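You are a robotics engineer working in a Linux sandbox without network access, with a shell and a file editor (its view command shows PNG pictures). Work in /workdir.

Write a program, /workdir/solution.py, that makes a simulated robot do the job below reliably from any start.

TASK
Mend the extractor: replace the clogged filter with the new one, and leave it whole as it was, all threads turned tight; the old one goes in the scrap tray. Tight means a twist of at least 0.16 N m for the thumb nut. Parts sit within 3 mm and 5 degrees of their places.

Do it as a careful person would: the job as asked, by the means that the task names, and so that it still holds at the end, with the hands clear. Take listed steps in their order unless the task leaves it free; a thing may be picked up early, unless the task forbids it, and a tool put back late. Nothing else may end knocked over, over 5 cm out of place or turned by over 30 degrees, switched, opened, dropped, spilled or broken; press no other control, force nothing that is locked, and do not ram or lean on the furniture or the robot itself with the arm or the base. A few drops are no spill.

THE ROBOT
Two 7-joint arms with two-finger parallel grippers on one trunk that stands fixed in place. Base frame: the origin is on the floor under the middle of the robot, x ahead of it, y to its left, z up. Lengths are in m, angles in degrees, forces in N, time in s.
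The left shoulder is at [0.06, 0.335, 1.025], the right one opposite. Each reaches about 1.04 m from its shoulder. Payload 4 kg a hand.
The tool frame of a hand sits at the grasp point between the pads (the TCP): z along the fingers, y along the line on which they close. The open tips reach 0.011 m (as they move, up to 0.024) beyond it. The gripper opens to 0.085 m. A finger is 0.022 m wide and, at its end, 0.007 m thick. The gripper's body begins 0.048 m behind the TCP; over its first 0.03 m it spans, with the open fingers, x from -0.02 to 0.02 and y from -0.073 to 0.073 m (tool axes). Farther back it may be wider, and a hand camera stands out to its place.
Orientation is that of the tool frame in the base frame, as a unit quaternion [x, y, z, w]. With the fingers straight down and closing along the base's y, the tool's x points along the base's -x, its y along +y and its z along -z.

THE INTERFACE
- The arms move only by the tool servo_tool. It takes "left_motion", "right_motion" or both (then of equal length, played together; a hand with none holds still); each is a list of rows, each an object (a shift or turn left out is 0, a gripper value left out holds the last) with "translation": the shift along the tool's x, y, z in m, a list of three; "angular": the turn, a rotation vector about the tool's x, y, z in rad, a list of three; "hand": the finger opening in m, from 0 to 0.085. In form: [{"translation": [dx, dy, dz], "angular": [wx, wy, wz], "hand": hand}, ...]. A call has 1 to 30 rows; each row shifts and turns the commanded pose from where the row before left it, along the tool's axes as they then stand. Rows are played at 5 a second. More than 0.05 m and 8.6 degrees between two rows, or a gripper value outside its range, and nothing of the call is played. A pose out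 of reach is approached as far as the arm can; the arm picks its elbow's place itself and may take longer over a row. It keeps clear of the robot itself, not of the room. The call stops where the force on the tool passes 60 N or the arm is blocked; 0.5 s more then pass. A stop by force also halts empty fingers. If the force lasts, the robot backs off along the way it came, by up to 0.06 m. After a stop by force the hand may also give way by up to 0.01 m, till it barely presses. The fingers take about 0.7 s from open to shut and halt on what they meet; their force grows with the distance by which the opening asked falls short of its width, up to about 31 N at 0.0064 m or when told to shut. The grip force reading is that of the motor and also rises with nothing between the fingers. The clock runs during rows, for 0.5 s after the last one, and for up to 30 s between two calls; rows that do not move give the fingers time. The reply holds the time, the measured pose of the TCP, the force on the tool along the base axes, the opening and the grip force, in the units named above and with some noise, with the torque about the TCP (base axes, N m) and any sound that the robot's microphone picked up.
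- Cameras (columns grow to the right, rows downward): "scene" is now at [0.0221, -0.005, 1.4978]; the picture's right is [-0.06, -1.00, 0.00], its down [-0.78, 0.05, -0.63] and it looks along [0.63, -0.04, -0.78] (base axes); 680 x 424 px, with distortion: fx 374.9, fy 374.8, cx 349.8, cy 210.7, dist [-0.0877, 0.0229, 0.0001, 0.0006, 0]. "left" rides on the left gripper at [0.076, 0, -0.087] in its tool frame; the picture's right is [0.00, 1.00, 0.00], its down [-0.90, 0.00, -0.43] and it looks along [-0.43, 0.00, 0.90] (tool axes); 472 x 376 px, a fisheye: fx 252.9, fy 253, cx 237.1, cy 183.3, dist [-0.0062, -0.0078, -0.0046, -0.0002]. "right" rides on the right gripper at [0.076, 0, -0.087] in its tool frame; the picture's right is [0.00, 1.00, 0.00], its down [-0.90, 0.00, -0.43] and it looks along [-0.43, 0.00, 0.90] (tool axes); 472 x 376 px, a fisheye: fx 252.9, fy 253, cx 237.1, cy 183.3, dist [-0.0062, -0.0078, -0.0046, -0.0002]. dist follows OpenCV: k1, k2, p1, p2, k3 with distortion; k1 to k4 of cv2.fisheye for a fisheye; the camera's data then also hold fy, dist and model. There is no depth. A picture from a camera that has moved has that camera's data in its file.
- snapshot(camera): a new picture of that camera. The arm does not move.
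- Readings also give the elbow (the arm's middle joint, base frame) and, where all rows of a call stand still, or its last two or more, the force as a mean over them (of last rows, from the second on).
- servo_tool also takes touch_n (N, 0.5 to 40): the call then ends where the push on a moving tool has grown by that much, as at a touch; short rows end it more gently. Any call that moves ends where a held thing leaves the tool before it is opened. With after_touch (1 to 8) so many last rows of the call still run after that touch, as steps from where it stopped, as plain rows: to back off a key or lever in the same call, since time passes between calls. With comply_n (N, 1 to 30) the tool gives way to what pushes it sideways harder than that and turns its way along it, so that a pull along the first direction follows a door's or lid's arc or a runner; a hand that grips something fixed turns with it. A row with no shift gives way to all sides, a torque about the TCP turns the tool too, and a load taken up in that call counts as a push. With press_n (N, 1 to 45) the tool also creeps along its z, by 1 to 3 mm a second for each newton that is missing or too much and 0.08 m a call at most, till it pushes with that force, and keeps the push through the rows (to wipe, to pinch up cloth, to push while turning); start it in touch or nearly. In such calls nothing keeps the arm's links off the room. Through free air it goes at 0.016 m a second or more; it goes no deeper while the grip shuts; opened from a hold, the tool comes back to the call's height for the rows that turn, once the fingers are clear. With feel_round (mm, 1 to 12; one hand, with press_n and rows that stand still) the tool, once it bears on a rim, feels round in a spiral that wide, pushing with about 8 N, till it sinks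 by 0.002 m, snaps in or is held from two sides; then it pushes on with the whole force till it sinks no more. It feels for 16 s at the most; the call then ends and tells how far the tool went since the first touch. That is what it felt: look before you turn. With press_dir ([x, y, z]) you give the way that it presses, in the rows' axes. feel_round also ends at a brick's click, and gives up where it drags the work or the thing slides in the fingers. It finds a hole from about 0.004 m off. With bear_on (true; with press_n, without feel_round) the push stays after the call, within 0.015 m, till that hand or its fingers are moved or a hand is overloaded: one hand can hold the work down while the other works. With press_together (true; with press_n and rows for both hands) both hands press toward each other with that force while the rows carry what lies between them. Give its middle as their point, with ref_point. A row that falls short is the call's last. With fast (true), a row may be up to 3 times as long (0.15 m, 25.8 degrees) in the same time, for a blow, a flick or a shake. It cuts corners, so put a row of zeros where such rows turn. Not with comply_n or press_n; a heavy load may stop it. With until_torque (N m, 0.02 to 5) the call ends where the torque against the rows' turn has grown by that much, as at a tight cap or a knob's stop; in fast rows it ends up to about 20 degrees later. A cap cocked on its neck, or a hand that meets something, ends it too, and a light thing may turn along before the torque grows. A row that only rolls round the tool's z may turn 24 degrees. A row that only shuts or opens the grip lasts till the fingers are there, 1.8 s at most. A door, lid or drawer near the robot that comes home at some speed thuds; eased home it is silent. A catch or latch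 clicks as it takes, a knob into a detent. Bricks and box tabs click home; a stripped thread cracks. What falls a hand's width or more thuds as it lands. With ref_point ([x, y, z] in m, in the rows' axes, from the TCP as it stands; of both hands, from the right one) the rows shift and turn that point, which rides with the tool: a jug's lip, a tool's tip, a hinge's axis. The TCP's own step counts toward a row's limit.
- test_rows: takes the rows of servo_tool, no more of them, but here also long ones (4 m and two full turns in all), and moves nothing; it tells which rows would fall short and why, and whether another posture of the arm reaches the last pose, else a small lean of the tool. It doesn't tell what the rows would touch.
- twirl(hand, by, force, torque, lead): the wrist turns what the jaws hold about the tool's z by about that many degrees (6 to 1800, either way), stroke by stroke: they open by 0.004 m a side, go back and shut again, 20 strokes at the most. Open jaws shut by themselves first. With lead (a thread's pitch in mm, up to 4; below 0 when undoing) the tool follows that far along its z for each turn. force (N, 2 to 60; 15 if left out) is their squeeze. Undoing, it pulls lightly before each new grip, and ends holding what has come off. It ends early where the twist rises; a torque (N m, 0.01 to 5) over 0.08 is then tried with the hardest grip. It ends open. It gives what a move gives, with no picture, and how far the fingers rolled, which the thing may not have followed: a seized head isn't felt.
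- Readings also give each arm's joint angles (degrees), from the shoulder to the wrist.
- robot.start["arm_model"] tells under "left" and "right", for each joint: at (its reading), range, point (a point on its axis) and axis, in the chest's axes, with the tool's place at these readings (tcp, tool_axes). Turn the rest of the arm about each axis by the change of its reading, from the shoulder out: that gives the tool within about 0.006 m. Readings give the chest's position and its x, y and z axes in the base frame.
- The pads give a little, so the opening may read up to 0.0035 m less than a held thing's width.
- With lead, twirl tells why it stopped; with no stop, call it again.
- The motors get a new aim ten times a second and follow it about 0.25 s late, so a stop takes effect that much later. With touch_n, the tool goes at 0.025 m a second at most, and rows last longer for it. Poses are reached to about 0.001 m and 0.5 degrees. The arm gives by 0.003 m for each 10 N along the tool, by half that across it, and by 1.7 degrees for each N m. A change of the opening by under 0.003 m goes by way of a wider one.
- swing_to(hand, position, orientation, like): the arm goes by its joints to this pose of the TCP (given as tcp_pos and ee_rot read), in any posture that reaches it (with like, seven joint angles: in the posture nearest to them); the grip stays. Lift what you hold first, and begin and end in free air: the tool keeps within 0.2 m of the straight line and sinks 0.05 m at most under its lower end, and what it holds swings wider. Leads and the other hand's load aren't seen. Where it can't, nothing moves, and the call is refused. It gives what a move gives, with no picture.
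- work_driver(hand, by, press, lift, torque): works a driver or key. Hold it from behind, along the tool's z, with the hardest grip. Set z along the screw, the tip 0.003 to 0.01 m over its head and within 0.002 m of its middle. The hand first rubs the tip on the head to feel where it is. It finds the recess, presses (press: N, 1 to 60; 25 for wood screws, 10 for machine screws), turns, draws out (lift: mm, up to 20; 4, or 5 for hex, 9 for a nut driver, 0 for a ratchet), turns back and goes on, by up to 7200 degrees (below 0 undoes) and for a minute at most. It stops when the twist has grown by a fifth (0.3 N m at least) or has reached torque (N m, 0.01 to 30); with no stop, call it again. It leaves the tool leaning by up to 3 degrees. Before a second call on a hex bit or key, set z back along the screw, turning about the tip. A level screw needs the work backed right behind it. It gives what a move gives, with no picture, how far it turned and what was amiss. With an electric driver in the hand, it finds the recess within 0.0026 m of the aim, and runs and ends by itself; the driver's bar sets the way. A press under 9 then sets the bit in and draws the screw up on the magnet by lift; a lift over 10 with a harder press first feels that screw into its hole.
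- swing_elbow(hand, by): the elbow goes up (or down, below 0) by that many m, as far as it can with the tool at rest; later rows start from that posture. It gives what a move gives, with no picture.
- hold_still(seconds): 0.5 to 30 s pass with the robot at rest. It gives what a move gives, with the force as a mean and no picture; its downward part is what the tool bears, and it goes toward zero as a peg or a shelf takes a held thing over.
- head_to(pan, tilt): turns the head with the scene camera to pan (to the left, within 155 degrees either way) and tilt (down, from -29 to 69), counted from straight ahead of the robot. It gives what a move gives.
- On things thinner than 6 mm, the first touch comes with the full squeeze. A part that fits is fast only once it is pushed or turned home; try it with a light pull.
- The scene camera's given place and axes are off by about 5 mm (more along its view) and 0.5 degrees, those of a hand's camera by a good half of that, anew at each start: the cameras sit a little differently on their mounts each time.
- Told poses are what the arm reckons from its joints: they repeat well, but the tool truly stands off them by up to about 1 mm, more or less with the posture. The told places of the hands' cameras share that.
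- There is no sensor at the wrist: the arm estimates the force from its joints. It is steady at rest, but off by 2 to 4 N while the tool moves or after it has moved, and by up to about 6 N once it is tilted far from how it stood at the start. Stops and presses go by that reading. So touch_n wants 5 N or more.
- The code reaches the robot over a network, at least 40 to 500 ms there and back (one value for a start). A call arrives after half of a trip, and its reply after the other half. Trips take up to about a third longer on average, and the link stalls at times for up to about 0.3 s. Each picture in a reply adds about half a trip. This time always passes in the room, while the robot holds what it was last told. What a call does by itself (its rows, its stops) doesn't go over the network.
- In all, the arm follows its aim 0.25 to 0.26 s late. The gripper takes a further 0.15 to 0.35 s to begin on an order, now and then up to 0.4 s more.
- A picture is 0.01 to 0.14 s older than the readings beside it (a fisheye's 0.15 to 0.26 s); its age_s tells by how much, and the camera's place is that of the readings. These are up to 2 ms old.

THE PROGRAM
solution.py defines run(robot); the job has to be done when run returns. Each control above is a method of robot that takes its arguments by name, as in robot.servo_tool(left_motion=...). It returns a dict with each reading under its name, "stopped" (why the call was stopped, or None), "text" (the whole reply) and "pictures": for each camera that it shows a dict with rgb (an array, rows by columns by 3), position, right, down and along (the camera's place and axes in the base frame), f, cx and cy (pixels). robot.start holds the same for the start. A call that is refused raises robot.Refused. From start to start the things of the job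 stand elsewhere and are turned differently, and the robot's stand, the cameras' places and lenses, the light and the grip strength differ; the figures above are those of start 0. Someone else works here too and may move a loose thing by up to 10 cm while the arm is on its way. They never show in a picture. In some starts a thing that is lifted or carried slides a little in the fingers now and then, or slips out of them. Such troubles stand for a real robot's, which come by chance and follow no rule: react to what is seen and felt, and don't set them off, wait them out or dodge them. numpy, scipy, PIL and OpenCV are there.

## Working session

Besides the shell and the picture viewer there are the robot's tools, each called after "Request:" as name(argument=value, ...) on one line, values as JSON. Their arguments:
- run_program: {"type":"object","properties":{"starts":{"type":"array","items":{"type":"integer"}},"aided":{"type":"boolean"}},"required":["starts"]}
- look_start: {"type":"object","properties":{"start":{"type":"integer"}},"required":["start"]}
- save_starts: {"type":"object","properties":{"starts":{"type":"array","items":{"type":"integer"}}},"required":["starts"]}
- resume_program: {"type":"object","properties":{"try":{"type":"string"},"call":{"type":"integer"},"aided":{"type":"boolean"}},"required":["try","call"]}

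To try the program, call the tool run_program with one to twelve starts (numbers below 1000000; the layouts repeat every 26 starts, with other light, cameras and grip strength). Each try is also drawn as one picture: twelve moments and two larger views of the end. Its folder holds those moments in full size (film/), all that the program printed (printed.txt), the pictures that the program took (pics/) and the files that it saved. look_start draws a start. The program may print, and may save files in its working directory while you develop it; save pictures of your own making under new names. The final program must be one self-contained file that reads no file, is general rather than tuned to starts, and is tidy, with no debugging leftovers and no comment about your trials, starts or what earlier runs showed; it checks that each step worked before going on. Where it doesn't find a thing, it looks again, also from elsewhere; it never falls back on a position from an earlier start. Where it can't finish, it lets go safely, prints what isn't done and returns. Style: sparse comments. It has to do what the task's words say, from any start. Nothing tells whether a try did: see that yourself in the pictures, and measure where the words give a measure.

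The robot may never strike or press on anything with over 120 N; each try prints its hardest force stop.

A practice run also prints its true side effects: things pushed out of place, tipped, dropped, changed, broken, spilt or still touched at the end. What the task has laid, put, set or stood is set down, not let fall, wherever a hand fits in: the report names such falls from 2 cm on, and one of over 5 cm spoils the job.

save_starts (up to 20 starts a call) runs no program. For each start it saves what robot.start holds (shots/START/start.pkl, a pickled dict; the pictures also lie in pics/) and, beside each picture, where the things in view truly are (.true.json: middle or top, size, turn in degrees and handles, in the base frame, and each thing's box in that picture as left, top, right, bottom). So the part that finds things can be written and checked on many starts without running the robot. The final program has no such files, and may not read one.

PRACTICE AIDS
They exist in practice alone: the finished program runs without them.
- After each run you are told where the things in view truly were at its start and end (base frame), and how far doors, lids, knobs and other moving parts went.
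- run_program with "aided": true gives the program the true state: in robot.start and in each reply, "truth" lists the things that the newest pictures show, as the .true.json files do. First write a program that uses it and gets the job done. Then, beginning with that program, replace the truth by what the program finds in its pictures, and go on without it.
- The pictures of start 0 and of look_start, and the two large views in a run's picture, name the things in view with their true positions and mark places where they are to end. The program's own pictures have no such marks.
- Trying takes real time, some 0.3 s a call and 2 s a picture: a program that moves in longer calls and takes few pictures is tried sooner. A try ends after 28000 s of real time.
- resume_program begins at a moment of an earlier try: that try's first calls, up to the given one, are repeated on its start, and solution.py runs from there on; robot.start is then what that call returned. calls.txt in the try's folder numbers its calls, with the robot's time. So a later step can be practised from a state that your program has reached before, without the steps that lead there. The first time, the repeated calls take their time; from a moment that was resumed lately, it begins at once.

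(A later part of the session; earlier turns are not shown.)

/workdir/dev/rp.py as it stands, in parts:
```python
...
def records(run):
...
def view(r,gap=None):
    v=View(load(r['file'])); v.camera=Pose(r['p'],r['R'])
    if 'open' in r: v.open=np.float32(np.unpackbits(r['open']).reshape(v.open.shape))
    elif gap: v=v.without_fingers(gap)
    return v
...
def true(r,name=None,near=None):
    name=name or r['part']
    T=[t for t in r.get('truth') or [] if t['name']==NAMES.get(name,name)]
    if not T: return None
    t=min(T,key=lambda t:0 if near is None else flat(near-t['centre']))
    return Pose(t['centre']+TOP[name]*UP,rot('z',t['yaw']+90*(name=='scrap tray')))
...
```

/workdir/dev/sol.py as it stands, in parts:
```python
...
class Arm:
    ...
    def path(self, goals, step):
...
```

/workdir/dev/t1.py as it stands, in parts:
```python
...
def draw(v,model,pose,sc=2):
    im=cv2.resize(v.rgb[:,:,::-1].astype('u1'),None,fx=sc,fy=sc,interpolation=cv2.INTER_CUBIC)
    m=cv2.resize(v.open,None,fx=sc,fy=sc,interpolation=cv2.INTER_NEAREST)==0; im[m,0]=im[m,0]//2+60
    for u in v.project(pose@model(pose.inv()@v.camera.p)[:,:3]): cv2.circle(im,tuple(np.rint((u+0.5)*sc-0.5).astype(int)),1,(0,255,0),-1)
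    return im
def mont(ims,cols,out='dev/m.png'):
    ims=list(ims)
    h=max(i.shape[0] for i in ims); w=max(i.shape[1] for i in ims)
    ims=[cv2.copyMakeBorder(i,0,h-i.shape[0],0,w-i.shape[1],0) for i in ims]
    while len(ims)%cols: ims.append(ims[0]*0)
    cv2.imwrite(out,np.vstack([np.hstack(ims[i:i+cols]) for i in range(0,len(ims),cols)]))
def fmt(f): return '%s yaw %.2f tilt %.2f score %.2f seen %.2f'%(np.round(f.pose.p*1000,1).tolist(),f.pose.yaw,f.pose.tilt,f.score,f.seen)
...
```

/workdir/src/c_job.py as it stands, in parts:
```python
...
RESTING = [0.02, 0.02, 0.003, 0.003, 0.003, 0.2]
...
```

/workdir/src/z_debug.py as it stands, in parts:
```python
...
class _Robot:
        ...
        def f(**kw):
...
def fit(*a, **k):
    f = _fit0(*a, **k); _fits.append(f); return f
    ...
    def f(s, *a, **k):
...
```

```bash
cd /workdir; sed -n 1,420p src/c_job.py
```

```text
# ---------------------------------------------------------------- the parts

class Part:
    """half: half length and width; height: of its top face over what it stands on; crown: what
    stands above that face; grips: (turn, width, cost); depth: where the fingertips go."""

    def __init__(self, name, edges, half, height, crown=0.0, grips=(), depth=0.0, looks=None, sunk=None):
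        self.name, self.edges, self.half, self.height, self.crown = name, edges, np.array(half), height, crown
        self.grips, self.depth, self.looks, self.sunk = grips, depth, looks, sunk
        self.pose, self.fell = None, False

    def outline(self):
        x, y = (np.linspace(-h, h, 7) for h in self.half)
        return np.vstack([grid(x, y), grid(x, y, -self.height)])


class Nut(Part):
    def __init__(self, end):
        grips = [(turn, 0.0255, 0) for turn in range(0, 360, 15)]
        super().__init__('thumb nut', nut_edges, (0.013, 0.013), NUT_HEIGHT, 0.0, grips, -0.0145)
        self.seat = np.array([end * STUD, 0, NUT_HEIGHT])
        self.on_stud, self.risen = True, 0.0

    def outline(self):
        return np.vstack([circle(UP, 0.013, ANY, z)[:, :3] for z in (0, -0.013)])


def box_distance(points, pose, half, top, bottom):
    local = pose.inv() @ points
    outside = np.c_[np.abs(local[:, :2]) - half, np.maximum(local[:, 2] - top, bottom - local[:, 2])]
    return np.linalg.norm(np.maximum(outside, 0), axis=1) + np.minimum(outside.max(1), 0)


# ---------------------------------------------------------------- the job

CELL = 0.004
STROKE = 280
NUT_OPEN = 0.038
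TIGHT = 0.25
RESTING = [0.02, 0.02, 0.003, 0.003, 0.003, 0.2]
LEANING = [0.02, 0.02, 0.02, 0.2, 0.2, 0.2]


class Job:
    def __init__(self, robot):
        self.robot = robot
        self.left, self.right = self.arms = Arm(robot, 'left'), Arm(robot, 'right')
        tab = [(0, 0.008, 0), (180, 0.008, 0)]
        knob = [(turn, 0.0234, 3 * (turn % 180 > 0)) for turn in range(0, 360, 30)]
        self.housing = Part('extractor', housing_edges, (0.084, 0.068), HOUSING_HEIGHT)
        self.guard = Part('guard', guard_edges, (0.083, 0.066), GUARD_THICKNESS, 0.02, knob, 0.0025)
        self.old = Part('clogged filter', old_filter_edges, (0.059, 0.059), 0.012, 0.012, tab, 0.0015,
                        looks_clogged, sunk_filter_edges(-LIGHTER))
        self.new = Part('new filter', new_filter_edges, (0.059, 0.059), 0.012, 0.012, tab, 0.0015,
                        looks_new, sunk_filter_edges(LIGHTER))
        self.tray = Part('scrap tray', tray_edges, (0.095, 0.08), 0.03, looks=looks_red)
        self.nuts = [Nut(-1), Nut(1)]
        self.parts = [self.housing, self.guard, self.old, self.new, self.tray, *self.nuts]
        self.table = self.bench = self.guard_spot = None
        self.scene_shift = np.zeros(3)
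        self.level_felt = False

    @property
    def carry(self):
        return self.table + 0.136

    # -------- moving about

    def rise(self, arm):
        if self.table is not None and arm.tip.p[2] < self.carry - 0.004:
            arm.go(arm.tip.moved((self.carry - arm.tip.p[2]) * UP), step=0.02)

    def travel(self, arm, goal, hand=None):
        """Go to a pose, above everything on the bench, with the other arm out of the way."""
        other = self.right if arm is self.left else self.left
        self.rest(other)
        self.fly(arm, goal, hand)

    def fly(self, arm, goal, hand=None):
        if self.table is None or (flat(goal.p - arm.tip.p) < 0.006 and (arm.tip.inv() @ goal).angle < 6):
            arm.go(goal, hand=hand)
            return
        self.rise(arm)
        over = goal.moved(max(self.carry - goal.p[2], 0) * UP)
        arm.go(*([over, over, goal] if over.p[2] > goal.p[2] else [goal]), hand=hand,
               step=0.025 if arm.load else 0.035)

    def rest(self, arm):
        goal = Pose([0.42, 0.40 * arm.sign, 1.0], down(arm.work_yaw))
        if arm.load and not arm.cramped:
            self.fly(arm, arm.drawn_in(Pose([self.housing.pose.p[0] - 0.06, 0.38 * arm.sign, self.carry], arm.tip.R)))
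        elif arm.cramped:
            with suppress(Setback):
                arm.go(arm.tip.moved(max(0.97 - arm.tip.p[2], 0) * UP), step=0.02)
            arm.swing(goal)
        elif np.linalg.norm(goal.p - arm.tip.p) > 0.02:
            self.fly(arm, goal)

    def clearance(self, pose, gap, part):
        points = pose @ hand_points(gap)
        gaps = [box_distance(points, self.housing.pose, (0.086, 0.013), 0.028, 0).min()]
        for other in self.parts:
            if other is not part and other.pose is not None and self.on_bench(other, 0.01):
                gaps.append(box_distance(points, other.pose, other.half, 0, -other.height).min())
        return min(gaps)

    def awkwardness(self, arm, pose, gap, part, yaw):
        """A cost for a working pose of the hand: reach, wrist range, neighbours, turn from yaw."""
        heading = arm.heading(pose.R)
        lifted = pose.moved((min(self.carry - pose.p[2], 0.02 if part in self.nuts else 0.07)) * UP)
        cost = abs(heading - yaw) / 100 + 100 * (abs(heading - arm.middle_yaw) > 152)
        cost += 100 * (arm.overreach(pose) > 0.003) + 1000 * max(arm.overreach(lifted), 0)
        if pose.p[2] < self.table + 0.04:
            room = self.clearance(pose, gap, part)
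            cost += 200 * max(0.012 - room, 0) + 20 * (room < 0.002)
        return cost

    def on_bench(self, part, within=0.004):
        return abs(part.pose.p[2] - part.height - self.table) < within

    def filter_seat(self):
        return self.housing.pose.moved(-FILTER_SINK * UP)

    def guard_seated(self):
        miss = self.housing.pose.moved(GUARD_THICKNESS * UP).inv() @ self.guard.pose
        return flat(miss.p) < 0.006 and abs(miss.p[2]) < 0.0025 and miss.tilt < 1.2 and abs(wrap(miss.yaw, 180)) < 4

    # -------- seeing

    def sight(self, view, part, middle, half, expected=False):
        """The pose of a part within half of middle, or None. expected: it was just seen there."""
        if part in self.nuts:
            return self.sight_nut(view, part, middle, max(half))
        cell, step = (0.002, 3) if view.fisheye else (0.003, 4)

        def fits(heights, spread, count):
            starts = [pose for z in heights
                      for pose in search(view, part.edges, middle, half, z, cell, range(0, 180, step), count)]
            return [fit(view, part.edges, start, spread) for start in starts]

        def plausible(f, need):
            if f.seen < 0.3 or (f.pose @ part.outline())[:, 2].min() < self.table - (0.005 if view.fisheye else 0.02):
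                return False
            if expected and np.linalg.norm(f.pose.p - part.pose.p) < 0.012:
                return f.score > need - 0.2
            return f.score > need and (part.looks is None or part.looks(view, f.pose))

        def best(fits, need):
            good = [f for f in fits if plausible(f, need)]
            if rim is not None:
                # The rim of the recess has a filter's outline too.
                good = [f for f in good if f.pose.tilt > 5 or np.linalg.norm(f.pose.p - rim.p) > 0.008]
            if part.sunk and not view.fisheye and not part.fell:
                good = [f for f in good if flat(f.pose.p - self.housing.pose.p) > 0.1]
            return max(good, key=lambda f: f.score * f.seen ** 0.3).pose if good else None

        rim = None
        if part.sunk and view.fisheye and not (expected and self.on_bench(part, 0.02)):
            rim = self.sight(view, self.housing, self.housing.pose.p, half, expected)
        if rim is not None:
            seat = rim.moved(-FILTER_SINK * UP)
            sunk = fit(view, part.sunk, seat, [0.0003] * 3 + [0.001] * 3)
            if sunk.score > 0.33 and sunk.seen > 0.5 and (expected or part.looks(view, seat)):
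                self.update(self.housing, rim)
                return self.filter_seat()
        heights, known = [self.table + part.height], []
        if part is self.guard:
            heights.append(self.table + HOUSING_HEIGHT + GUARD_THICKNESS)
        if part.pose is not None and not part.fell:
            known.append(fit(view, part.edges, part.pose, RESTING))
        need = (0.66 if view.fisheye else 0.6) - 0.2 * (part is self.tray)
        pose = best(known + fits(heights, RESTING, 5), need)
        if pose is None and part.grips:
            pose = best(fits(self.table + np.arange(0.015, 0.11, 0.015), LEANING, 3), need + 0.02)
        if pose is not None and part.pose is not None and abs(wrap(pose.yaw - part.pose.yaw)) > 90:
            pose = pose @ Pose([0, 0, 0], rot('z', 180))
        return pose

    def sight_nut(self, view, nut, middle, radius):
        other = self.nuts[nut is self.nuts[0]]
        heights = [self.table + NUT_HEIGHT] if nut.fell or not nut.on_stud else []
        heights += [self.table + HOUSING_HEIGHT + z for z in (0.004, 0.022)] if nut.fell else [nut.pose.p[2]]
        found = []
        for pixel, area in orange_spots(view):
            for z in heights:
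                top = view.ground(pixel, z - 0.006) + 0.006 * UP
                size = np.sqrt(area) * np.linalg.norm(top - view.camera.p) / view.lens['f']
                if 0.008 < size < 0.034 and flat(top - middle) < radius and flat(top - other.pose.p) > 0.018:
                    found += [fit(view, nut_edges, Pose(top + shift), [0.01, 0.01, 0.0008, 0.005, 0.005, 1e-3])
                              for shift in grid((-0.005, 0, 0.005), (-0.005, 0, 0.005))]
        found = [f for f in found if f.score > 0.62 and f.seen > 0.7]
        return min(found, key=lambda f: flat(f.pose.p - middle) - 0.2 * f.score).pose if found else None

    def spot(self, arm, part, view=None, expected=True):
        """Look for a part from where the hand is; tells whether it was seen."""
        view = view or arm.look()
        if part not in self.nuts:
            view = view.without_fingers(arm.gap)
        if arm.load:
            view = view.without(arm.tip @ arm.held @ arm.load.outline())
        pose = self.sight(view, part, part.pose.p, (0.16, 0.16), expected)
        if pose is not None:
            self.update(part, pose)
        return pose is not None

    def update(self, part, pose):
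        part.pose = pose.level(pose.p[2]) if pose.tilt < 1.2 else pose
        if part is self.guard and any(nut.on_stud for nut in self.nuts):
            self.housing.pose = part.pose.moved(-GUARD_THICKNESS * UP)
            for nut in self.nuts:
                if nut.on_stud:
                    nut.pose = Pose(part.pose @ nut.seat + nut.risen * UP)

    def overview(self, pan=0):
        for arm in self.arms:
            self.rest(arm)
        self.robot.head_to(pan=pan, tilt=50)
        view = View(self.robot.snapshot(camera='scene')['pictures']['scene'])
        view.camera.p += self.scene_shift
        return view

    def viewpoint(self, arm, part):
        if arm.load:
            R = rot('z', arm.work_yaw - arm.heading(arm.held.R.T)) @ arm.held.R.T
            back = 0.07 * R[:, 0] if arm.load in self.nuts else [arm.load.half[1] + 0.045, 0, 0]
        else:
            R = down(arm.work_yaw, 10)
            back = (0.01 + 0.3 * max(self.carry - part.pose.p[2] - 0.04, 0)) * R[:, 0]
        return Pose([*(part.pose.p - back)[:2], self.carry], R)

    def locate(self, arm, part):
        """Find a part with the hand's camera: where it last was, where the head sees it, round about."""
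        shifts = [(0, 0, 0), None, (-0.08, 0, 0.05), (0, 0.12, 0.05), (0, -0.12, 0.05), (0.06, 0, 0.05)]
        for shift in shifts:
            if shift is None:
                pose = self.sight(self.overview(), part, self.housing.pose.p, (0.3, 0.55))
                if pose is None:
                    continue
                self.update(part, pose)
                shift = (0, 0, 0)
            for _ in range(3):
                before = part.pose.p
                goal = arm.drawn_in(self.viewpoint(arm, part).moved(shift))
                self.travel(arm, goal, None if arm.load else WIDE)
                if not self.spot(arm, part, expected=False):
                    break
                if flat(part.pose.p - before) < 0.03 and not any(shift):
                    return
                shift = (0, 0, 0)
        raise Setback(f'the {part.name} is not to be seen')

    def measure_hold(self, arm):
        """Measure in the newest picture how the load sits in the fingers."""
        part, view, start = arm.load, arm.view, arm.tip @ arm.held
        if part in self.nuts:
            spread = [0.002, 0.0005, 0.0005, 0.002, 0.02, 0.001]
        else:
            spread, view = [0.005, 0.001, 0.005, 0.001, 0.15, 0.01], view.without_fingers(arm.gap)
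        found = fit(view, part.edges, start, spread, arm.tip.R)
        if found.score < 0.72:
            spread = [0.005, 0.001, 0.005, 0.002, 0.15, 0.01]
            slides = [arm.tip @ Pose([x, 0, z], rot('y', pitch)) @ arm.held for x in (-0.006, 0, 0.006)
                      for z in (0, 0.005) for pitch in (-24, -12, 0, 12, 24)]
            slid = max((fit(view, part.edges, s, spread, arm.tip.R) for s in slides), key=lambda f: f.score)
            found = slid if slid.score > found.score + 0.06 else found
        if found.score < 0.5:
            raise Setback(f'the {part.name} is not seen in the fingers')
        arm.held, arm.hold_view = arm.tip.inv() @ found.pose, view

    def pleats_kept(self, arm):
        """Whether the held filter looks in the newest picture as it did in the one before."""
        corners = arm.hold_view.camera @ arm.view.camera.inv() @ arm.tip @ arm.held @ grid(*[(-0.055, 0.055)] * 2)
        kept = same_pleats(arm.hold_view, arm.view, corners)
        if kept:
            arm.hold_view = arm.view.without_fingers(arm.gap)
        return kept

    def hold_kept(self, arm):
        """Whether the load sits in the fingers as it did; if not, it is measured anew."""
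        before = arm.held
        if arm.load is not self.new:
            self.measure_hold(arm)
            change = before.inv() @ arm.held
            return np.linalg.norm(change.p) < 0.0015 and change.tilt < 3
        if self.pleats_kept(arm):
            return True
        # The dark filter's outline shows only against the bare bench.
        self.hover(arm, self.parking(arm), self.turns(arm.load), arm.yaw)
        return False

    # -------- getting ready

    def survey(self):
        for pan in (0, 25, -25):
            view = self.overview(pan)
            for z in (0.82, 0.78, 0.86, 0.74, 0.90):
                starts = search(view, closed_extractor_edges, (0.65, 0), (0.25, 0.4), z, 0.003, range(0, 180, 4))
                found = max((fit(view, closed_extractor_edges, start, [0.01] * 3 + [0.003, 0.003, 0.1])
                             for start in starts), key=lambda f: f.score * f.seen)
                if found.score * found.seen > 0.62:
                    self.update(self.guard, found.pose)
                    self.table = found.pose.p[2] - HOUSING_HEIGHT - GUARD_THICKNESS
                    for part in (self.new, self.tray):
                        part.pose = self.sight(view, part, found.pose.p, (0.3, 0.55)) or part.pose
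                    if self.new.pose and self.tray.pose:
                        self.map_bench(view)
                        return True
        raise Setback('the extractor, the new filter and the scrap tray are not all to be seen')

    def map_bench(self, view):
        points, rgb, seen = view.plan(self.housing.pose.p, (0.3, 0.55), self.table, CELL)
        front = self.housing.pose.p + grid(np.linspace(-0.17, -0.11, 7), np.linspace(-0.12, 0.08, 11))
        front[:, 2] = self.table
        r, g, b = np.moveaxis((cv2.GaussianBlur(rgb, (0, 0), 0.8) + 1) / view.colour(front), -1, 0)
        bare = (r > 0.5) & (np.abs(g / r - 1) < 0.06) & (b < 1.05 * r)
        taped = (r > 0.7) & (g > 0.82 * r) & (b < 0.85 * g)
        free = cv2.medianBlur(np.uint8(seen & (bare | taped)), 3) > 0
        self.bench = points, free

    def calibrate(self, arm):
        """Find where the camera sits on the hand, from two looks at the guard half a turn apart."""
        for _ in range(2):
            before, looks = self.guard.pose.p, []
            for yaw in (arm.work_yaw + 180 * arm.sign, arm.work_yaw):
                self.travel(arm, arm.drawn_in(Pose([*before[:2], self.carry], down(yaw))), WIDE)
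                view = arm.look().without_fingers(arm.gap)
                starts = search(view, guard_edges, before, (0.13, 0.13), before[2], 0.002, range(0, 180, 3))
                found = max((fit(view, guard_edges, start, [0.02, 0.02, 0.01, 0.005, 0.005, 0.2])
                             for start in starts), key=lambda f: f.score)
                if found.score < 0.66:
                    self.locate(arm, self.guard)
                    raise Setback('the guard is not where it was')
                looks.append((arm.tip.R, found.pose))
            (R1, first), (R2, second) = looks
            error = np.linalg.lstsq((R1 - R2)[:, :2], first.p - second.p, rcond=None)[0]
            if np.linalg.norm(error) > 0.014:
                raise Setback('the guard was moved')
            arm.camera_place[:2] -= error
            seen = second.level(second.p[2]).moved(-R2[:, :2] @ error)
            if abs(wrap(seen.yaw - self.guard.pose.yaw)) > 90:
                seen = seen @ Pose([0, 0, 0], rot('z', 180))
            self.update(self.guard, seen)
            if flat(seen.p - before) < 0.04:
                break
        if not self.level_felt:
            self.feel_level(arm, before)
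        level = self.table + HOUSING_HEIGHT + GUARD_THICKNESS
        arm.camera_place[2] += seen.p[2] - level
        self.update(self.guard, seen.level(level))
        return True

    def feel_level(self, arm, scene_guard):
        """Touch a nut to learn the true height, and set the head camera's findings right by it."""
        top = min((nut.pose.p for nut in self.nuts), key=lambda p: flat(p - arm.shoulder))
        above = Pose(top + 0.014 * UP, down(arm.work_yaw))
        self.travel(arm, above, 0.0)
        arm.settle(above)
        if arm.feel_down(top[2] - 0.014, 5) < 0.003:
            raise Setback('no nut is felt where it was seen')
        level = arm.tip.p[2] - NUT_HEIGHT
        self.rise(arm)
        shift = np.r_[self.guard.pose.p[:2], level] - scene_guard
        self.table, self.level_felt = level - HOUSING_HEIGHT - GUARD_THICKNESS, True
        if flat(shift) < 0.03:
            self.scene_shift = shift
        shift = np.r_[self.scene_shift[:2], shift[2]]
        self.new.pose, self.tray.pose = self.new.pose.moved(shift), self.tray.pose.moved(shift)
        self.bench = self.bench[0] + shift, self.bench[1]

    # -------- picking and placing

    def free_spots(self, arm, part, barred=()):
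        """Poses on the bench within the arm's reach and with room for a part, the best first."""
        points, bare = self.bench
        near = self.housing.pose.p + [-0.1, 0.1 * arm.sign, 0]
        edge = int(np.median([np.argmax(column) for column in bare.T if column.any()]))
        taken = np.zeros_like(bare)
        others = [(other.pose, other.half) for other in self.parts if other is not part and other.pose]
        if self.guard_spot and part is not self.guard:
            others.append((self.guard_spot, self.guard.half))
        for pose, half in others + [(pose, np.array([0.02, 0.02])) for pose in barred]:
            taken |= (box_distance(points.reshape(-1, 3), pose, half, 1, -1) < 0).reshape(bare.shape)

        def room(mask, half):
            kernel = np.ones(2 * np.rint(half[::-1] / CELL).astype(int) + 1)
            inside = cv2.erode(np.uint8(mask), kernel, borderValue=0)
            return cv2.distanceTransform(inside, cv2.DIST_L2, 3) * CELL

        if part in self.nuts:
            gap = room(bare & ~taken, part.half)
            cost = 10 * np.maximum(0.035 - gap, 0)
        else:
            beyond = np.indices(bare.shape)[0] <= edge + 1
            gap = room((bare | beyond) & ~taken, part.half)
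            overhang = part.half[1] - (points[..., 0] - points[edge, 0, 0])
            cost = 10 * np.maximum(0.025 - gap, 0) + 5 * np.maximum(overhang, 0) + 9 * (overhang > 0.04)
        cost = cost + np.linalg.norm(points[..., :2] - near[:2], axis=-1) + 9 * (gap < 0.011)
        cost += 9 * (np.linalg.norm(points[..., :2] - arm.shoulder[:2], axis=-1) > REACH - 0.03)
        points, cost = points[::2, ::2].reshape(-1, 3), cost[::2, ::2].ravel()
        for i in np.argsort(cost)[:min((cost < 9).sum(), 600)]:
            yield Pose([*points[i, :2], self.table + part.height], rot('z', 90))

    def placing(self, arm, target, turns, yaw=None):
        """The handiest pose of the hand that puts its load at target, turned by one of turns."""
        poses = [target @ Pose([0, 0, 0], rot('z', turn)) @ arm.held.inv() for turn in turns]
        yaw = arm.work_yaw if yaw is None else yaw
        return min(poses, key=lambda pose: self.awkwardness(arm, pose, arm.width + 0.02, arm.load, yaw))

    def turns(self, part):
        return range(0, 360, 15 if part in self.nuts else 180)

    def grasp(self, arm, part, bound_for):
        """The handiest grasp, and its width, among those with which the hand reaches bound_for."""
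        options = []
        for turn, width, cost in part.grips:
            for lean in ((0, 12, 24) if part in self.nuts else range(8, 34, 3)):
                inner = Pose((part.depth + 0.011 * np.sin(np.radians(lean))) * UP, down(turn, lean))
                pose = part.pose @ inner
```

```bash
cd /workdir; sed -n 420,790p src/c_job.py
```

```text
                pose = part.pose @ inner
                total = cost + lean / 20 + self.awkwardness(arm, pose, width + 0.02, part, arm.work_yaw)
                if bound_for:
                    ends = [bound_for @ Pose([0, 0, 0], rot('z', t)) @ inner for t in (0, 180)]
                    total += 0.3 * min(self.awkwardness(arm, end, 0.0, part, arm.work_yaw) for end in ends)
                options.append((total, pose, width))
        _, pose, width = min(options, key=lambda option: option[0])
        if arm.overreach(pose) > 0.006:
            raise Setback(f'the {part.name} is out of reach')
        return pose, width

    def pick(self, arm, part, bound_for=None):
        """Take up a part that has just been located."""
        for _ in range(3):
            grasp, width = self.grasp(arm, part, bound_for)
            lift = (part.crown - part.depth + 0.008) * part.pose.R[:, 2]
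            before = part.pose.p
            self.travel(arm, grasp.moved(lift), width + 0.022)
            if not self.spot(arm, part):
                raise Setback(f'the {part.name} is no longer there')
            if np.linalg.norm(part.pose.p - before) < 0.005:
                break
        grasp, width = self.grasp(arm, part, bound_for)
        self.travel(arm, grasp.moved(lift))
        arm.settle(grasp.moved(lift))
        if part.pose.tilt > 3:
            arm.go(grasp, step=0.0025, touch_n=7)
        elif arm.feel_down(grasp.p[2], 7) > 0.004:
            raise Setback(f'the fingers do not get down beside the {part.name}')
        arm.grip(0.0)
        if abs(arm.gap - width) > 0.003:
            arm.grip(width + 0.02)
            raise Setback(f'the fingers did not close on the {part.name}')
        if not self.take_up(arm, part):
            raise Setback(f'the {part.name} is stuck')

    def take_up(self, arm, part):
        """Lift what the fingers have closed on; if it holds fast, leave it."""
        arm.load, arm.width, arm.held = part, arm.gap, arm.tip.inv() @ part.pose
        arm.held.p[1] = 0
        part.fell, start = False, arm.tip
        height, force = (0.012, 7) if part in self.nuts else (0.03, 12)
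        if arm.go(start.moved(height * UP), step=0.004, touch_n=force):
            arm.feel_down(start.p[2])
            self.release(arm)
            return False
        if part is not self.new:
            self.rise(arm)
        arm.look()
        self.measure_hold(arm)
        return True

    def release(self, arm):
        part, arm.load = arm.load, None
        part.pose = arm.tip @ arm.held
        arm.grip(arm.width + 0.013)

    def hover(self, arm, target, turns, yaw=None):
        self.travel(arm, self.placing(arm, target, turns, yaw).moved(0.035 * UP))
        arm.look()
        self.measure_hold(arm)

    def set_down(self, arm, target, turns):
        """Set the load down gently; tells whether it met its support at the right height."""
        part = arm.load
        self.hover(arm, target, turns)
        goal = self.placing(arm, target, turns, arm.yaw)
        arm.go(goal.moved(0.02 * UP), step=0.02)
        if arm.feel_down(goal.p[2] - 0.004) > 0.008:
            return False
        self.release(arm)
        self.update(part, part.pose.level(target.p[2]))
        self.rise(arm)
        return True

    def parking(self, arm, barred=()):
        for spot in self.free_spots(arm, arm.load, barred):
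            pose = self.placing(arm, spot, self.turns(arm.load))
            if self.awkwardness(arm, pose, arm.width + 0.02, arm.load, arm.heading(pose.R)) < 1.5:
                return spot
        raise Setback(f'there is no free place for the {arm.load.name}')

    def put_aside(self, arm):
        barred = []
        for _ in range(3):
            barred.append(self.parking(arm, barred))
            if self.set_down(arm, barred[-1], self.turns(arm.load)):
                return
        raise Setback(f'the {arm.load.name} does not get down onto the bench')

    def fit_onto(self, arm, base, place, drop, yaw=None):
        """Bring the load to its place on base, from drop above it, and let go once it is down."""
        part, misses = arm.load, 0

        def goal():
            target = base.pose.level(base.pose.p[2]) @ Pose(place)
            return self.placing(arm, target, self.turns(part), yaw)

        for _ in range(7):
            self.locate(arm, base)
            if base is self.guard and not self.guard_seated():
                raise Setback('the guard is no longer on the studs')
            if not self.hold_kept(arm):
                continue
            if arm.overreach(goal().moved(drop * UP)) > 0.007:
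                raise Setback(f'the {part.name} is held too awkwardly')
            self.travel(arm, goal().moved((drop + 0.003) * UP))
            before, view = goal(), arm.look()
            if not self.hold_kept(arm):
                continue
            if base is self.guard and not (self.spot(arm, base, view) and flat(goal().p - before.p) < 0.003):
                continue
            arm.settle(goal().moved(drop * UP))
            z = goal().p[2]
            arm.feel_down(z - 0.003)
            if z + 0.0025 < arm.tip.p[2] < z + drop - 0.005:
                arm.play([STILL] * 10, press_n=8, feel_round=3, press_dir=(-UP @ arm.tip.R).tolist())
            if arm.tip.p[2] < z + 0.0025 and (part is not self.new or arm.look() and self.pleats_kept(arm)):
                self.release(arm)
                self.rise(arm)
                return
            misses += 1
            if misses == 3:
                break
        raise Setback(f'the {part.name} does not go into its place')

    # -------- the nuts

    def stud(self, nut):
        return self.housing.pose @ (nut.seat + GUARD_THICKNESS * UP)

    def nut_arm(self, nut):
        return min(self.arms, key=lambda arm: flat(self.stud(nut) - arm.shoulder))

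    def find_nut(self, arm, nut):
        self.locate(arm, nut)
        if flat(nut.pose.p - self.stud(nut)) < 0.005 and nut.pose.p[2] > self.stud(nut)[2] - 0.003:
            nut.on_stud, nut.fell = True, False

    def spot_on_stud(self, arm, nut):
        if not self.spot(arm, nut) or flat(nut.pose.p - self.stud(nut)) > 0.007:
            nut.on_stud, nut.fell = False, True
            raise Setback('the thumb nut is not seen on its stud')

    def round_nut(self, arm, nut, yaw, look):
        """Set the open fingers round a nut on its stud, upright and at this yaw."""
        if arm.gap < NUT_OPEN - 0.004:
            arm.grip(NUT_OPEN)
        if abs(arm.yaw - yaw) > 10:
            arm.play(roll(arm.yaw - yaw) + [STILL])
        if look:
            self.spot_on_stud(arm, nut)
        arm.settle(Pose(nut.pose.p + (nut.depth + 0.0015) * UP, down(yaw)), 0.0008)

    def reach_nut(self, arm, nut):
        self.locate(arm, self.guard)
        yaw = arm.work_yaw if nut.pose.p[1] * arm.sign > self.guard.pose.p[1] * arm.sign else 3 * arm.work_yaw
        for _ in range(3):
            before = nut.pose.p
            above = Pose(before + 0.006 * UP, down(yaw))
            if arm.overreach(above) > 0.008:
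                raise Setback('the thumb nut is out of reach')
            self.travel(arm, above, NUT_OPEN)
            self.spot_on_stud(arm, nut)
            if flat(nut.pose.p - before) < 0.004:
                break
        arm.settle(Pose(nut.pose.p + 0.004 * UP, down(yaw)), 0.0015)
        if arm.feel_down(nut.pose.p[2] + nut.depth + 0.0015, 7) > 0.004:
            raise Setback('the fingers do not get down beside the thumb nut')

    def follow_thread(self, nut, degrees):
        low = (self.guard.pose @ nut.seat)[2]
        nut.risen = np.clip(nut.pose.p[2] - low - PITCH * degrees / 360, 0, THREAD)
        nut.pose = Pose([*nut.pose.p[:2], low + nut.risen])

    def unscrew(self, arm, nut):
        self.reach_nut(arm, nut)
        yaw = arm.middle_yaw - STROKE / 2
        for stroke in range(int(np.ceil(360 * THREAD / PITCH / STROKE))):
            self.round_nut(arm, nut, yaw, stroke % 3 == 0)
            arm.play([SHUT] + roll(-STROKE, -PITCH * STROKE / 360) + [{'hand': NUT_OPEN}] + roll(STROKE))
            self.follow_thread(nut, -STROKE)
        for _ in range(4):
            self.round_nut(arm, nut, arm.middle_yaw - 90, True)
            arm.twirl(-720, lead=-1000 * PITCH)
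            if abs(arm.gap - 0.0255) < 0.002:
                nut.on_stud = False
                nut.pose = arm.tip @ Pose((nut.depth + 0.0015) * UP, down(0))
                if self.take_up(arm, nut):
                    return
                nut.on_stud = True
            arm.grip(NUT_OPEN)
        raise Setback('the thumb nut does not come off')

    def tighten(self, arm, nut):
        self.reach_nut(arm, nut)
        yaw = arm.middle_yaw + STROKE / 2
        for stroke in range(13):
            self.round_nut(arm, nut, yaw, stroke % 3 == 0)
            sink = PITCH * STROKE / 360 + 0.001 * (stroke == 0)
            firm = arm.play([SHUT] + roll(STROKE, sink), until_torque=TIGHT)
            self.follow_thread(nut, yaw - arm.yaw)
            if firm or stroke > 7:
                self.round_nut(arm, nut, arm.middle_yaw + 60, True)
                stopped = arm.twirl(360, torque=TIGHT if stroke < 10 else 0.2, lead=1000 * PITCH)
                arm.grip(NUT_OPEN)
                if stopped and 'torque' in stopped:
                    return
                self.follow_thread(nut, 360)
        raise Setback('the thumb nut does not come tight')

    def nut_rise(self, arm, nut):
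        """How far a nut stands above its seat, by touch."""
        top = self.guard.pose @ nut.seat
        above = Pose([*nut.pose.p[:2], top[2] + THREAD + 0.006], down(arm.yaw))
        arm.go(above, step=0.01)
        arm.grip(0.0)
        arm.feel_down(top[2] - 0.004, 5)
        rise = arm.tip.p[2] - top[2]
        self.rise(arm)
        return rise

    # -------- the steps; each tells whether its aim is seen to be reached

    def take_nut_off(self, nut):
        arm = self.nut_arm(nut)
        if self.guard_spot is None:
            self.guard_spot = next(self.free_spots(self.right, self.guard), None)
        if not nut.on_stud:
            self.find_nut(arm, nut)
            if self.on_bench(nut, 0.008):
                return True
        if nut.on_stud:
            self.unscrew(arm, nut)
        else:
            self.pick(arm, nut)
        self.put_aside(arm)
        return False

    def take_guard_off(self):
        arm = self.right
        self.locate(arm, self.guard)
        if self.on_bench(self.guard) and self.guard.pose.tilt < 3:
            self.guard_spot = None
            return True
        self.pick(arm, self.guard)
        self.put_aside(arm)
        return False

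    def scrap_old_filter(self):
        arm = self.left
        self.old.pose = self.old.pose or self.filter_seat()
        self.locate(arm, self.old)
        if flat(self.old.pose.p - self.housing.pose.p) > 0.1:
            self.locate(arm, self.tray)
            corners = self.tray.pose.inv() @ self.old.pose @ self.old.outline()
            if (np.abs(corners[:, :2]) < self.tray.half).all() and corners[:, 2].max() < -0.006 and not self.old.fell:
                return True
        self.pick(arm, self.old)
        self.locate(arm, self.tray)
        floor = self.tray.pose.level(self.table + self.tray.height - TRAY_DEPTH + self.old.height)
        inward = floor.R[:, 0] * np.sign(floor.R[:, 0] @ (arm.shoulder - floor.p))
        if not self.set_down(arm, floor.moved(0.012 * inward), range(0, 360, 90)):
            raise Setback('the clogged filter does not get down into the tray')
        return False

    def fit_new_filter(self):
        arm = self.right
        self.locate(arm, self.new)
        if np.linalg.norm(self.new.pose.p - self.filter_seat().p) < 0.001 and not self.new.fell:
            return True
        from_bench = self.on_bench(self.new)
        self.pick(arm, self.new, self.filter_seat())
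        if from_bench:
            self.fit_onto(arm, self.housing, -FILTER_SINK * UP, FILTER_SINK + self.new.height + 0.02)
        else:
            self.put_aside(arm)
        return False

    def fit_guard(self):
        arm = self.right
        self.locate(arm, self.guard)
        if self.guard_seated() and not self.guard.fell:
            turn = self.housing.pose.yaw - self.guard.pose.yaw
            self.guard.pose = self.guard.pose @ Pose([0, 0, 0], rot('z', turn - wrap(turn, 180)))
            self.housing.pose = self.guard.pose.moved(-GUARD_THICKNESS * UP)
            return True
        self.pick(arm, self.guard, self.housing.pose.moved(GUARD_THICKNESS * UP))
        self.fit_onto(arm, self.housing, GUARD_THICKNESS * UP, 0.023)
        return False

    def fit_nut(self, nut):
        arm = self.nut_arm(nut)
        if not self.guard_seated() and not self.fit_guard():
            return False
        if not nut.on_stud:
            self.find_nut(arm, nut)
        if not nut.on_stud:
            self.pick(arm, nut)
            outward = self.stud(nut) - self.housing.pose.p
            yaw = arm.heading(down(np.degrees(np.arctan2(outward[1], outward[0]))))
            self.fit_onto(arm, self.guard, nut.seat + THREAD * UP, 0.011, yaw)
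            nut.on_stud, nut.risen = True, THREAD
        self.tighten(arm, nut)
        if self.nut_rise(arm, nut) < 0.002:
            return True
        self.unscrew(arm, nut)
        raise Setback('the thumb nut came tight before it was down')

    # -------- the whole

    def recover(self):
        """Empty the hands without letting anything fall, and lift them."""
        for arm in self.arms:
            for attempt in range(4):
                try:
                    if not arm.load and arm.gap < NUT_OPEN - 0.005:
                        arm.grip(min(arm.gap + 0.014, NUT_OPEN))
                    if arm.cramped:
                        self.rest(arm)
                    if arm.load and attempt < 2:
                        arm.grip(0.0)
                        self.put_aside(arm)
                    elif arm.load:
                        arm.load.fell = True
                        arm.feel_down(self.table)
                        self.release(arm)
                    self.rise(arm)
                    break
                except (Setback, self.robot.Refused) as trouble:
                    print(f'While clearing the {arm.side} hand: {trouble}')

    def persist(self, aim, step, *arguments):
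        for _ in range(8):
            try:
                if step(*arguments):
                    print(f'Done: {aim}.')
                    return True
            except (Setback, self.robot.Refused) as trouble:
                print(f'Trying to {aim}: {trouble}')
                self.recover()
        return False

    def steps(self):
        yield 'find the parts', self.survey
        first = min(self.arms, key=lambda arm: min(flat(nut.pose.p - arm.shoulder) for nut in self.nuts))
        for arm in sorted(self.arms, key=lambda arm: arm is not first):
            yield f'calibrate the {arm.side} camera', self.calibrate, arm
        self.nuts.sort(key=lambda nut: -nut.pose.p[1])
        for side, nut in zip(('left', 'right'), self.nuts):
            yield f'take off the {side} thumb nut', self.take_nut_off, nut
        yield 'take off the guard', self.take_guard_off
        yield 'put the clogged filter in the scrap tray', self.scrap_old_filter
        yield 'fit the new filter', self.fit_new_filter
        yield 'fit the guard', self.fit_guard
        for side, nut in zip(('right', 'left'), self.nuts[::-1]):
            yield f'fit and tighten the {side} thumb nut', self.fit_nut, nut
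        yield 'see that the clogged filter is still in the scrap tray', self.scrap_old_filter


def run(robot):
    job = Job(robot)
    for aim, *step in job.steps():
        if not job.persist(aim, *step):
            print(f'Not done: could not {aim}; the later steps are left undone too.')
            break
    job.recover()
    for arm in job.arms:
        job.persist(f'clear the {arm.side} hand', lambda: job.rest(arm) or True)
```

```bash
cd /workdir; cat dev/ed.py dev/lg.sh dev/rp.py dev/t1.py dev/t24.py; ls runs | tail -30; ls runs/014_start6
```

```text
def sub(f,a,b,n=1):
    s=open(f).read(); assert s.count(a)>=1,(f,a); assert n!=1 or s.count(a)==1,(f,a,s.count(a)); open(f,'w').write(s.replace(a,b))
def between(f,a,b,new):
    s=open(f).read(); i=s.index(a); j=s.index(b,i); open(f,'w').write(s[:i]+new+s[j:])
A,B,C,D='src/a_vision.py','src/b_arm.py','src/c_job.py','src/z_debug.py'
#!/bin/bash
# lg.sh run from to [all]
awk -v a=$2 -v b=$3 '{n=substr($2,2)+0} n>=a&&n<=b' runs/$1/log.txt | if [ -n "$4" ]; then grep -v '  hold_'; else grep -v '  servo\|  hold_\| locate \| recover$'; fi | sed 's/^ *[0-9.]* //; s/  */ /g; s/true yaw/ty/; s/clogged filter/old/g; s/thumb nut/nut/g; s/stopped in row/row/; s/(left hand)//; s/(right hand)//' | cut -c1-${W:-150}
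import sys,pickle,glob,os; sys.path[:0]=['dev']
import sol
from sol import *
from t1 import draw,mont,fmt
from top import load
def records(run):
    d=glob.glob(f'runs/{run}')[0]
    snaps=[int(l.split()[0]) for l in open(d+'/calls.txt') if l.strip().endswith('snapshot')]
    pics=[f for f in sorted(glob.glob(d+'/pics/*.png')) if not os.path.basename(f).startswith('000')]
    m=dict(zip(snaps,pics)); out=[]
    with open(d+'/views.pkl','rb') as f:
        while True:
            try: r=pickle.load(f)
            except EOFError: break
            r['file']=m[max(k for k in m if k<=r['n'])]; out.append(r)
    return out
def view(r,gap=None):
    v=View(load(r['file'])); v.camera=Pose(r['p'],r['R'])
    if 'open' in r: v.open=np.float32(np.unpackbits(r['open']).reshape(v.open.shape))
    elif gap: v=v.without_fingers(gap)
    return v
def get(run,n,k=0): return [r for r in records(run) if r['n']==n][k]
def crop(v,model,pose,sc=4,h=45):
    im=draw(v,model,pose,sc); c=(v.project(pose.p)*sc).astype(int); h*=sc
    im=cv2.copyMakeBorder(im,h,h,h,h,0); return im[c[1]:c[1]+2*h,c[0]:c[0]+2*h]
class Fake:
    Refused=RuntimeError
    start=pickle.load(open('shots/0/start.pkl','rb'))
NAMES = {'extractor': 'fume extractor', 'guard': 'filter guard'}
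TOP = {'extractor': 0.031, 'guard': -0.008, 'clogged filter': 0.0, 'new filter': 0.0, 'thumb nut': 0.009, 'scrap tray': 0.015}
def true(r,name=None,near=None):
    name=name or r['part']
    T=[t for t in r.get('truth') or [] if t['name']==NAMES.get(name,name)]
    if not T: return None
    t=min(T,key=lambda t:0 if near is None else flat(near-t['centre']))
    return Pose(t['centre']+TOP[name]*UP,rot('z',t['yaw']+90*(name=='scrap tray')))
def job(r):
    j=Job(Fake); j.table=r['table']
    for q,(pose,fell,on) in zip(j.parts,r['parts']):
        q.pose=pose and Pose(*pose); q.fell=fell
        if on is not None: q.on_stud=on
    return j,j.parts[r['index']]
import sys, json, time, glob; sys.path[:0]=['src','dev']
from a_vision import *
from top import load
def V(f,gap=None):
    v=View(load(f))
    if gap is not None: v=v.without_fingers(gap)
    return v
def draw(v,model,pose,sc=2):
    im=cv2.resize(v.rgb[:,:,::-1].astype('u1'),None,fx=sc,fy=sc,interpolation=cv2.INTER_CUBIC)
    m=cv2.resize(v.open,None,fx=sc,fy=sc,interpolation=cv2.INTER_NEAREST)==0; im[m,0]=im[m,0]//2+60
    for u in v.project(pose@model(pose.inv()@v.camera.p)[:,:3]): cv2.circle(im,tuple(np.rint((u+0.5)*sc-0.5).astype(int)),1,(0,255,0),-1)
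    return im
def mont(ims,cols,out='dev/m.png'):
    ims=list(ims)
    h=max(i.shape[0] for i in ims); w=max(i.shape[1] for i in ims)
    ims=[cv2.copyMakeBorder(i,0,h-i.shape[0],0,w-i.shape[1],0) for i in ims]
    while len(ims)%cols: ims.append(ims[0]*0)
    cv2.imwrite(out,np.vstack([np.hstack(ims[i:i+cols]) for i in range(0,len(ims),cols)]))
def fmt(f): return '%s yaw %.2f tilt %.2f score %.2f seen %.2f'%(np.round(f.pose.p*1000,1).tolist(),f.pose.yaw,f.pose.tilt,f.score,f.seen)
FREE=[.02,.02,.005,.01,.01,.2]
if __name__=='__main__':
    R='runs/%03d_start0/pics/%s.png'
    C=[(3,'013_right',.085,guard_edges,.822),(3,'016_right',.085,guard_edges,.822),(3,'021_right',.085,guard_edges,.822),(7,'148_right',.045,guard_edges,.822),(7,'152_right',.045,guard_edges,.822),(4,'014_right',.045,guard_edges,.822),(7,'170_right',.045,guard_edges,.744),
    (7,'175_right',.085,housing_edges,.818),(7,'179_right',.085,housing_edges,.818),(8,'216_right',.085,housing_edges,.818),(8,'203_left',.008,housing_edges,.818),
    (3,'003_right',.085,filter_edges,.752),(3,'008_right',.085,filter_edges,.752),(8,'212_left',.03,filter_edges,.756),(8,'212_left',.03,tray_edges,.77)]
    ims=[]
    for r,n,g,m,z in C:
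        v=V(R%(r,n),g); t=time.time()
        mid=v.ground([237,190],z)
        fs=[fit(v,m,p,FREE) for p in search(v,m,mid,(.12,.12),z,.002,range(0,180,3))]
        f=max(fs,key=lambda f:f.score*f.seen**.3)
        print(r,n,m.__name__,fmt(f),[round(x.score,2) for x in fs],'%.1fs'%(time.time()-t))
        ims.append(draw(v,m,f.pose))
    mont(ims[:4]+ims[5:7],2); mont(ims[7:12]+ims[13:14],2,'dev/m2.png')
import sys; sys.path[:0]=['dev']
from rp import *
import time
names=sys.argv[1].split(',')
for run in sys.argv[2:]:
    seen=set()
    for r in records(run):
        if 'got' not in r or r['part'] not in names: continue
        T=true(r,near=r['last'][0] if r['last'] else None); v=view(r)
        if T is None: continue
        key=(r['part'],tuple(np.round(T.p,2)),tuple(np.round(v.camera.p*30)))
        if key in seen: continue
        seen.add(key)
        j,part=job(r); t=time.time(); p=j.sight(v,part,*r['args'])
        f=lambda p:None if p is None else np.round((p-T.p)*1000,1).tolist()
        print(run,r['n'],r['part'],np.round(T.p,3),r['args'][2:],'was',f(r['got'] and r['got'][0]),'now',f(p and p.p),p and 'tilt %.0f'%p.tilt,'%.1fs'%(time.time()-t))
004_start0
005_start0
006_start0
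007_start0
008_start0
009_start0
010_start1
010_start2
010_start3
010_start4
011_start0
012_start0
012_start16
012_start3
013_start0
013_start16
013_start22
013_start3
014_start0
014_start1
014_start10
014_start11
014_start2
014_start22
014_start4
014_start5
014_start6
014_start7
014_start8
014_start9
calls.txt
film
film.png
log.txt
pics
printed.txt
solution.py
views.pkl
```

```bash
cd /workdir; W=190 dev/lg.sh 014_start6 160 200 | head -60; cat > dev/t30.py <<'E'
import sys; sys.path[:0]=['dev']
from rp import *
ims=[]
for run,n in [('014_start6',169),('014_start0',None),('014_start4',None),('014_start9',None)]:
    R=[r for r in records(run) if r['part']=='clogged filter' and 'got' in r]
    R=[r for r in R if true(r) is not None and abs(true(r).p[2]-0.756)<0.002]
    r=R[0] if n is None else [r for r in R if r['n']>=n][0]
    v=view(r); T=true(r); f=fit(v,old_filter_edges,T,RESTING); print(run,r['n'],fmt(f),np.round(T.p,4))
    ims.append(draw(v,old_filter_edges,f.pose))
mont(ims,2)
E
python dev/t30.py
```

```text
#161 hold old change [-0.7, 0.1, 4.5] [-0.0, 0.3, -0.1] 0.78 1 [672.4, 212.0, 786.4] y95.3 t0.5 ERR [-0.6, -0.0, -0.6] ty -85.0 tilt 0
#164 release left
#169 sight extractor None [] others ['0.44', '0.39'] 6 
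#169 sight old None [] others ['0.65', '0.65'] 27 
#172 sight old [679.6, 212.0, 750.1] y95.7 t0.0 ['0.61/1.00'] others ['0.62', '0.60'] 6 ERR [5.6, 0.0, -5.9] ty -84.0 tilt 0
#175 sight extractor None [] others ['0.42', '0.41'] 6 
#175 sight old None [] others ['0.65', '0.64'] 27 
#178 sight extractor None [] others ['0.98', '0.98'] 6 
#178 sight old None [] others ['0.62', '0.62'] 27 
#181 sight extractor None [] others ['0.93', '0.83'] 6 
#181 sight old [674.3, 209.5, 754.2] y95.8 t0.0 ['0.70/0.74'] others ['0.52', '0.48'] 6 ERR [0.3, -2.5, -1.8] ty -84.0 tilt 0
#184 sight extractor None [] others ['0.37', '0.36'] 6 
#184 sight old None [] others ['0.61', '0.45'] 27 
#187 sight extractor None [] others ['0.63', '0.63'] 6 
#187 sight old None [] others ['0.61', '0.61'] 27 
#190 sight extractor None [] others ['0.96', '0.96'] 6 
#190 sight old None [] others ['0.57', '0.50'] 27 
#193 sight extractor None [] others ['0.42', '0.34'] 6 
#193 sight old [673.8, 211.7, 755.4] y95.7 t0.0 ['0.67/1.00'] others ['0.44', '0.43'] 6 ERR [-0.2, -0.3, -0.6] ty -84.0 tilt 0
#196 sight scrap tray [684.2, 213.2, 769.0] y5.4 t0.0 ['0.94/0.95'] others ['0.61', '0.52'] 6 ERR [0.2, 0.2, -1.0] ty -85.0 tilt 0
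#200 sight extractor None [] others ['0.42', '0.42'] 6 
#200 sight new filter [631.2, -260.7, 750.5] y31.3 t0.1 ['0.80/1.00'] others ['0.55', '0.45'] 6 ERR [0.2, -0.7, -1.5] ty -149.0 tilt 0
#200 pick right new filter [697.3, -5.6, 803.4] y89.7 t0.0
014_start6 169 [673.8, 211.8, 755.4] yaw -84.29 tilt 0.01 score 0.65 seen 1.00 [0.674 0.212 0.756]
014_start0 168 [596.1, 271.7, 755.4] yaw -86.09 tilt 0.01 score 0.91 seen 1.00 [0.595 0.271 0.756]
014_start4 169 [619.1, 149.6, 756.0] yaw -87.23 tilt 0.01 score 0.82 seen 1.00 [0.618 0.15  0.756]
014_start9 182 [675.6, 146.7, 756.7] yaw -85.14 tilt 0.01 score 0.86 seen 1.00 [0.675 0.147 0.756]
```

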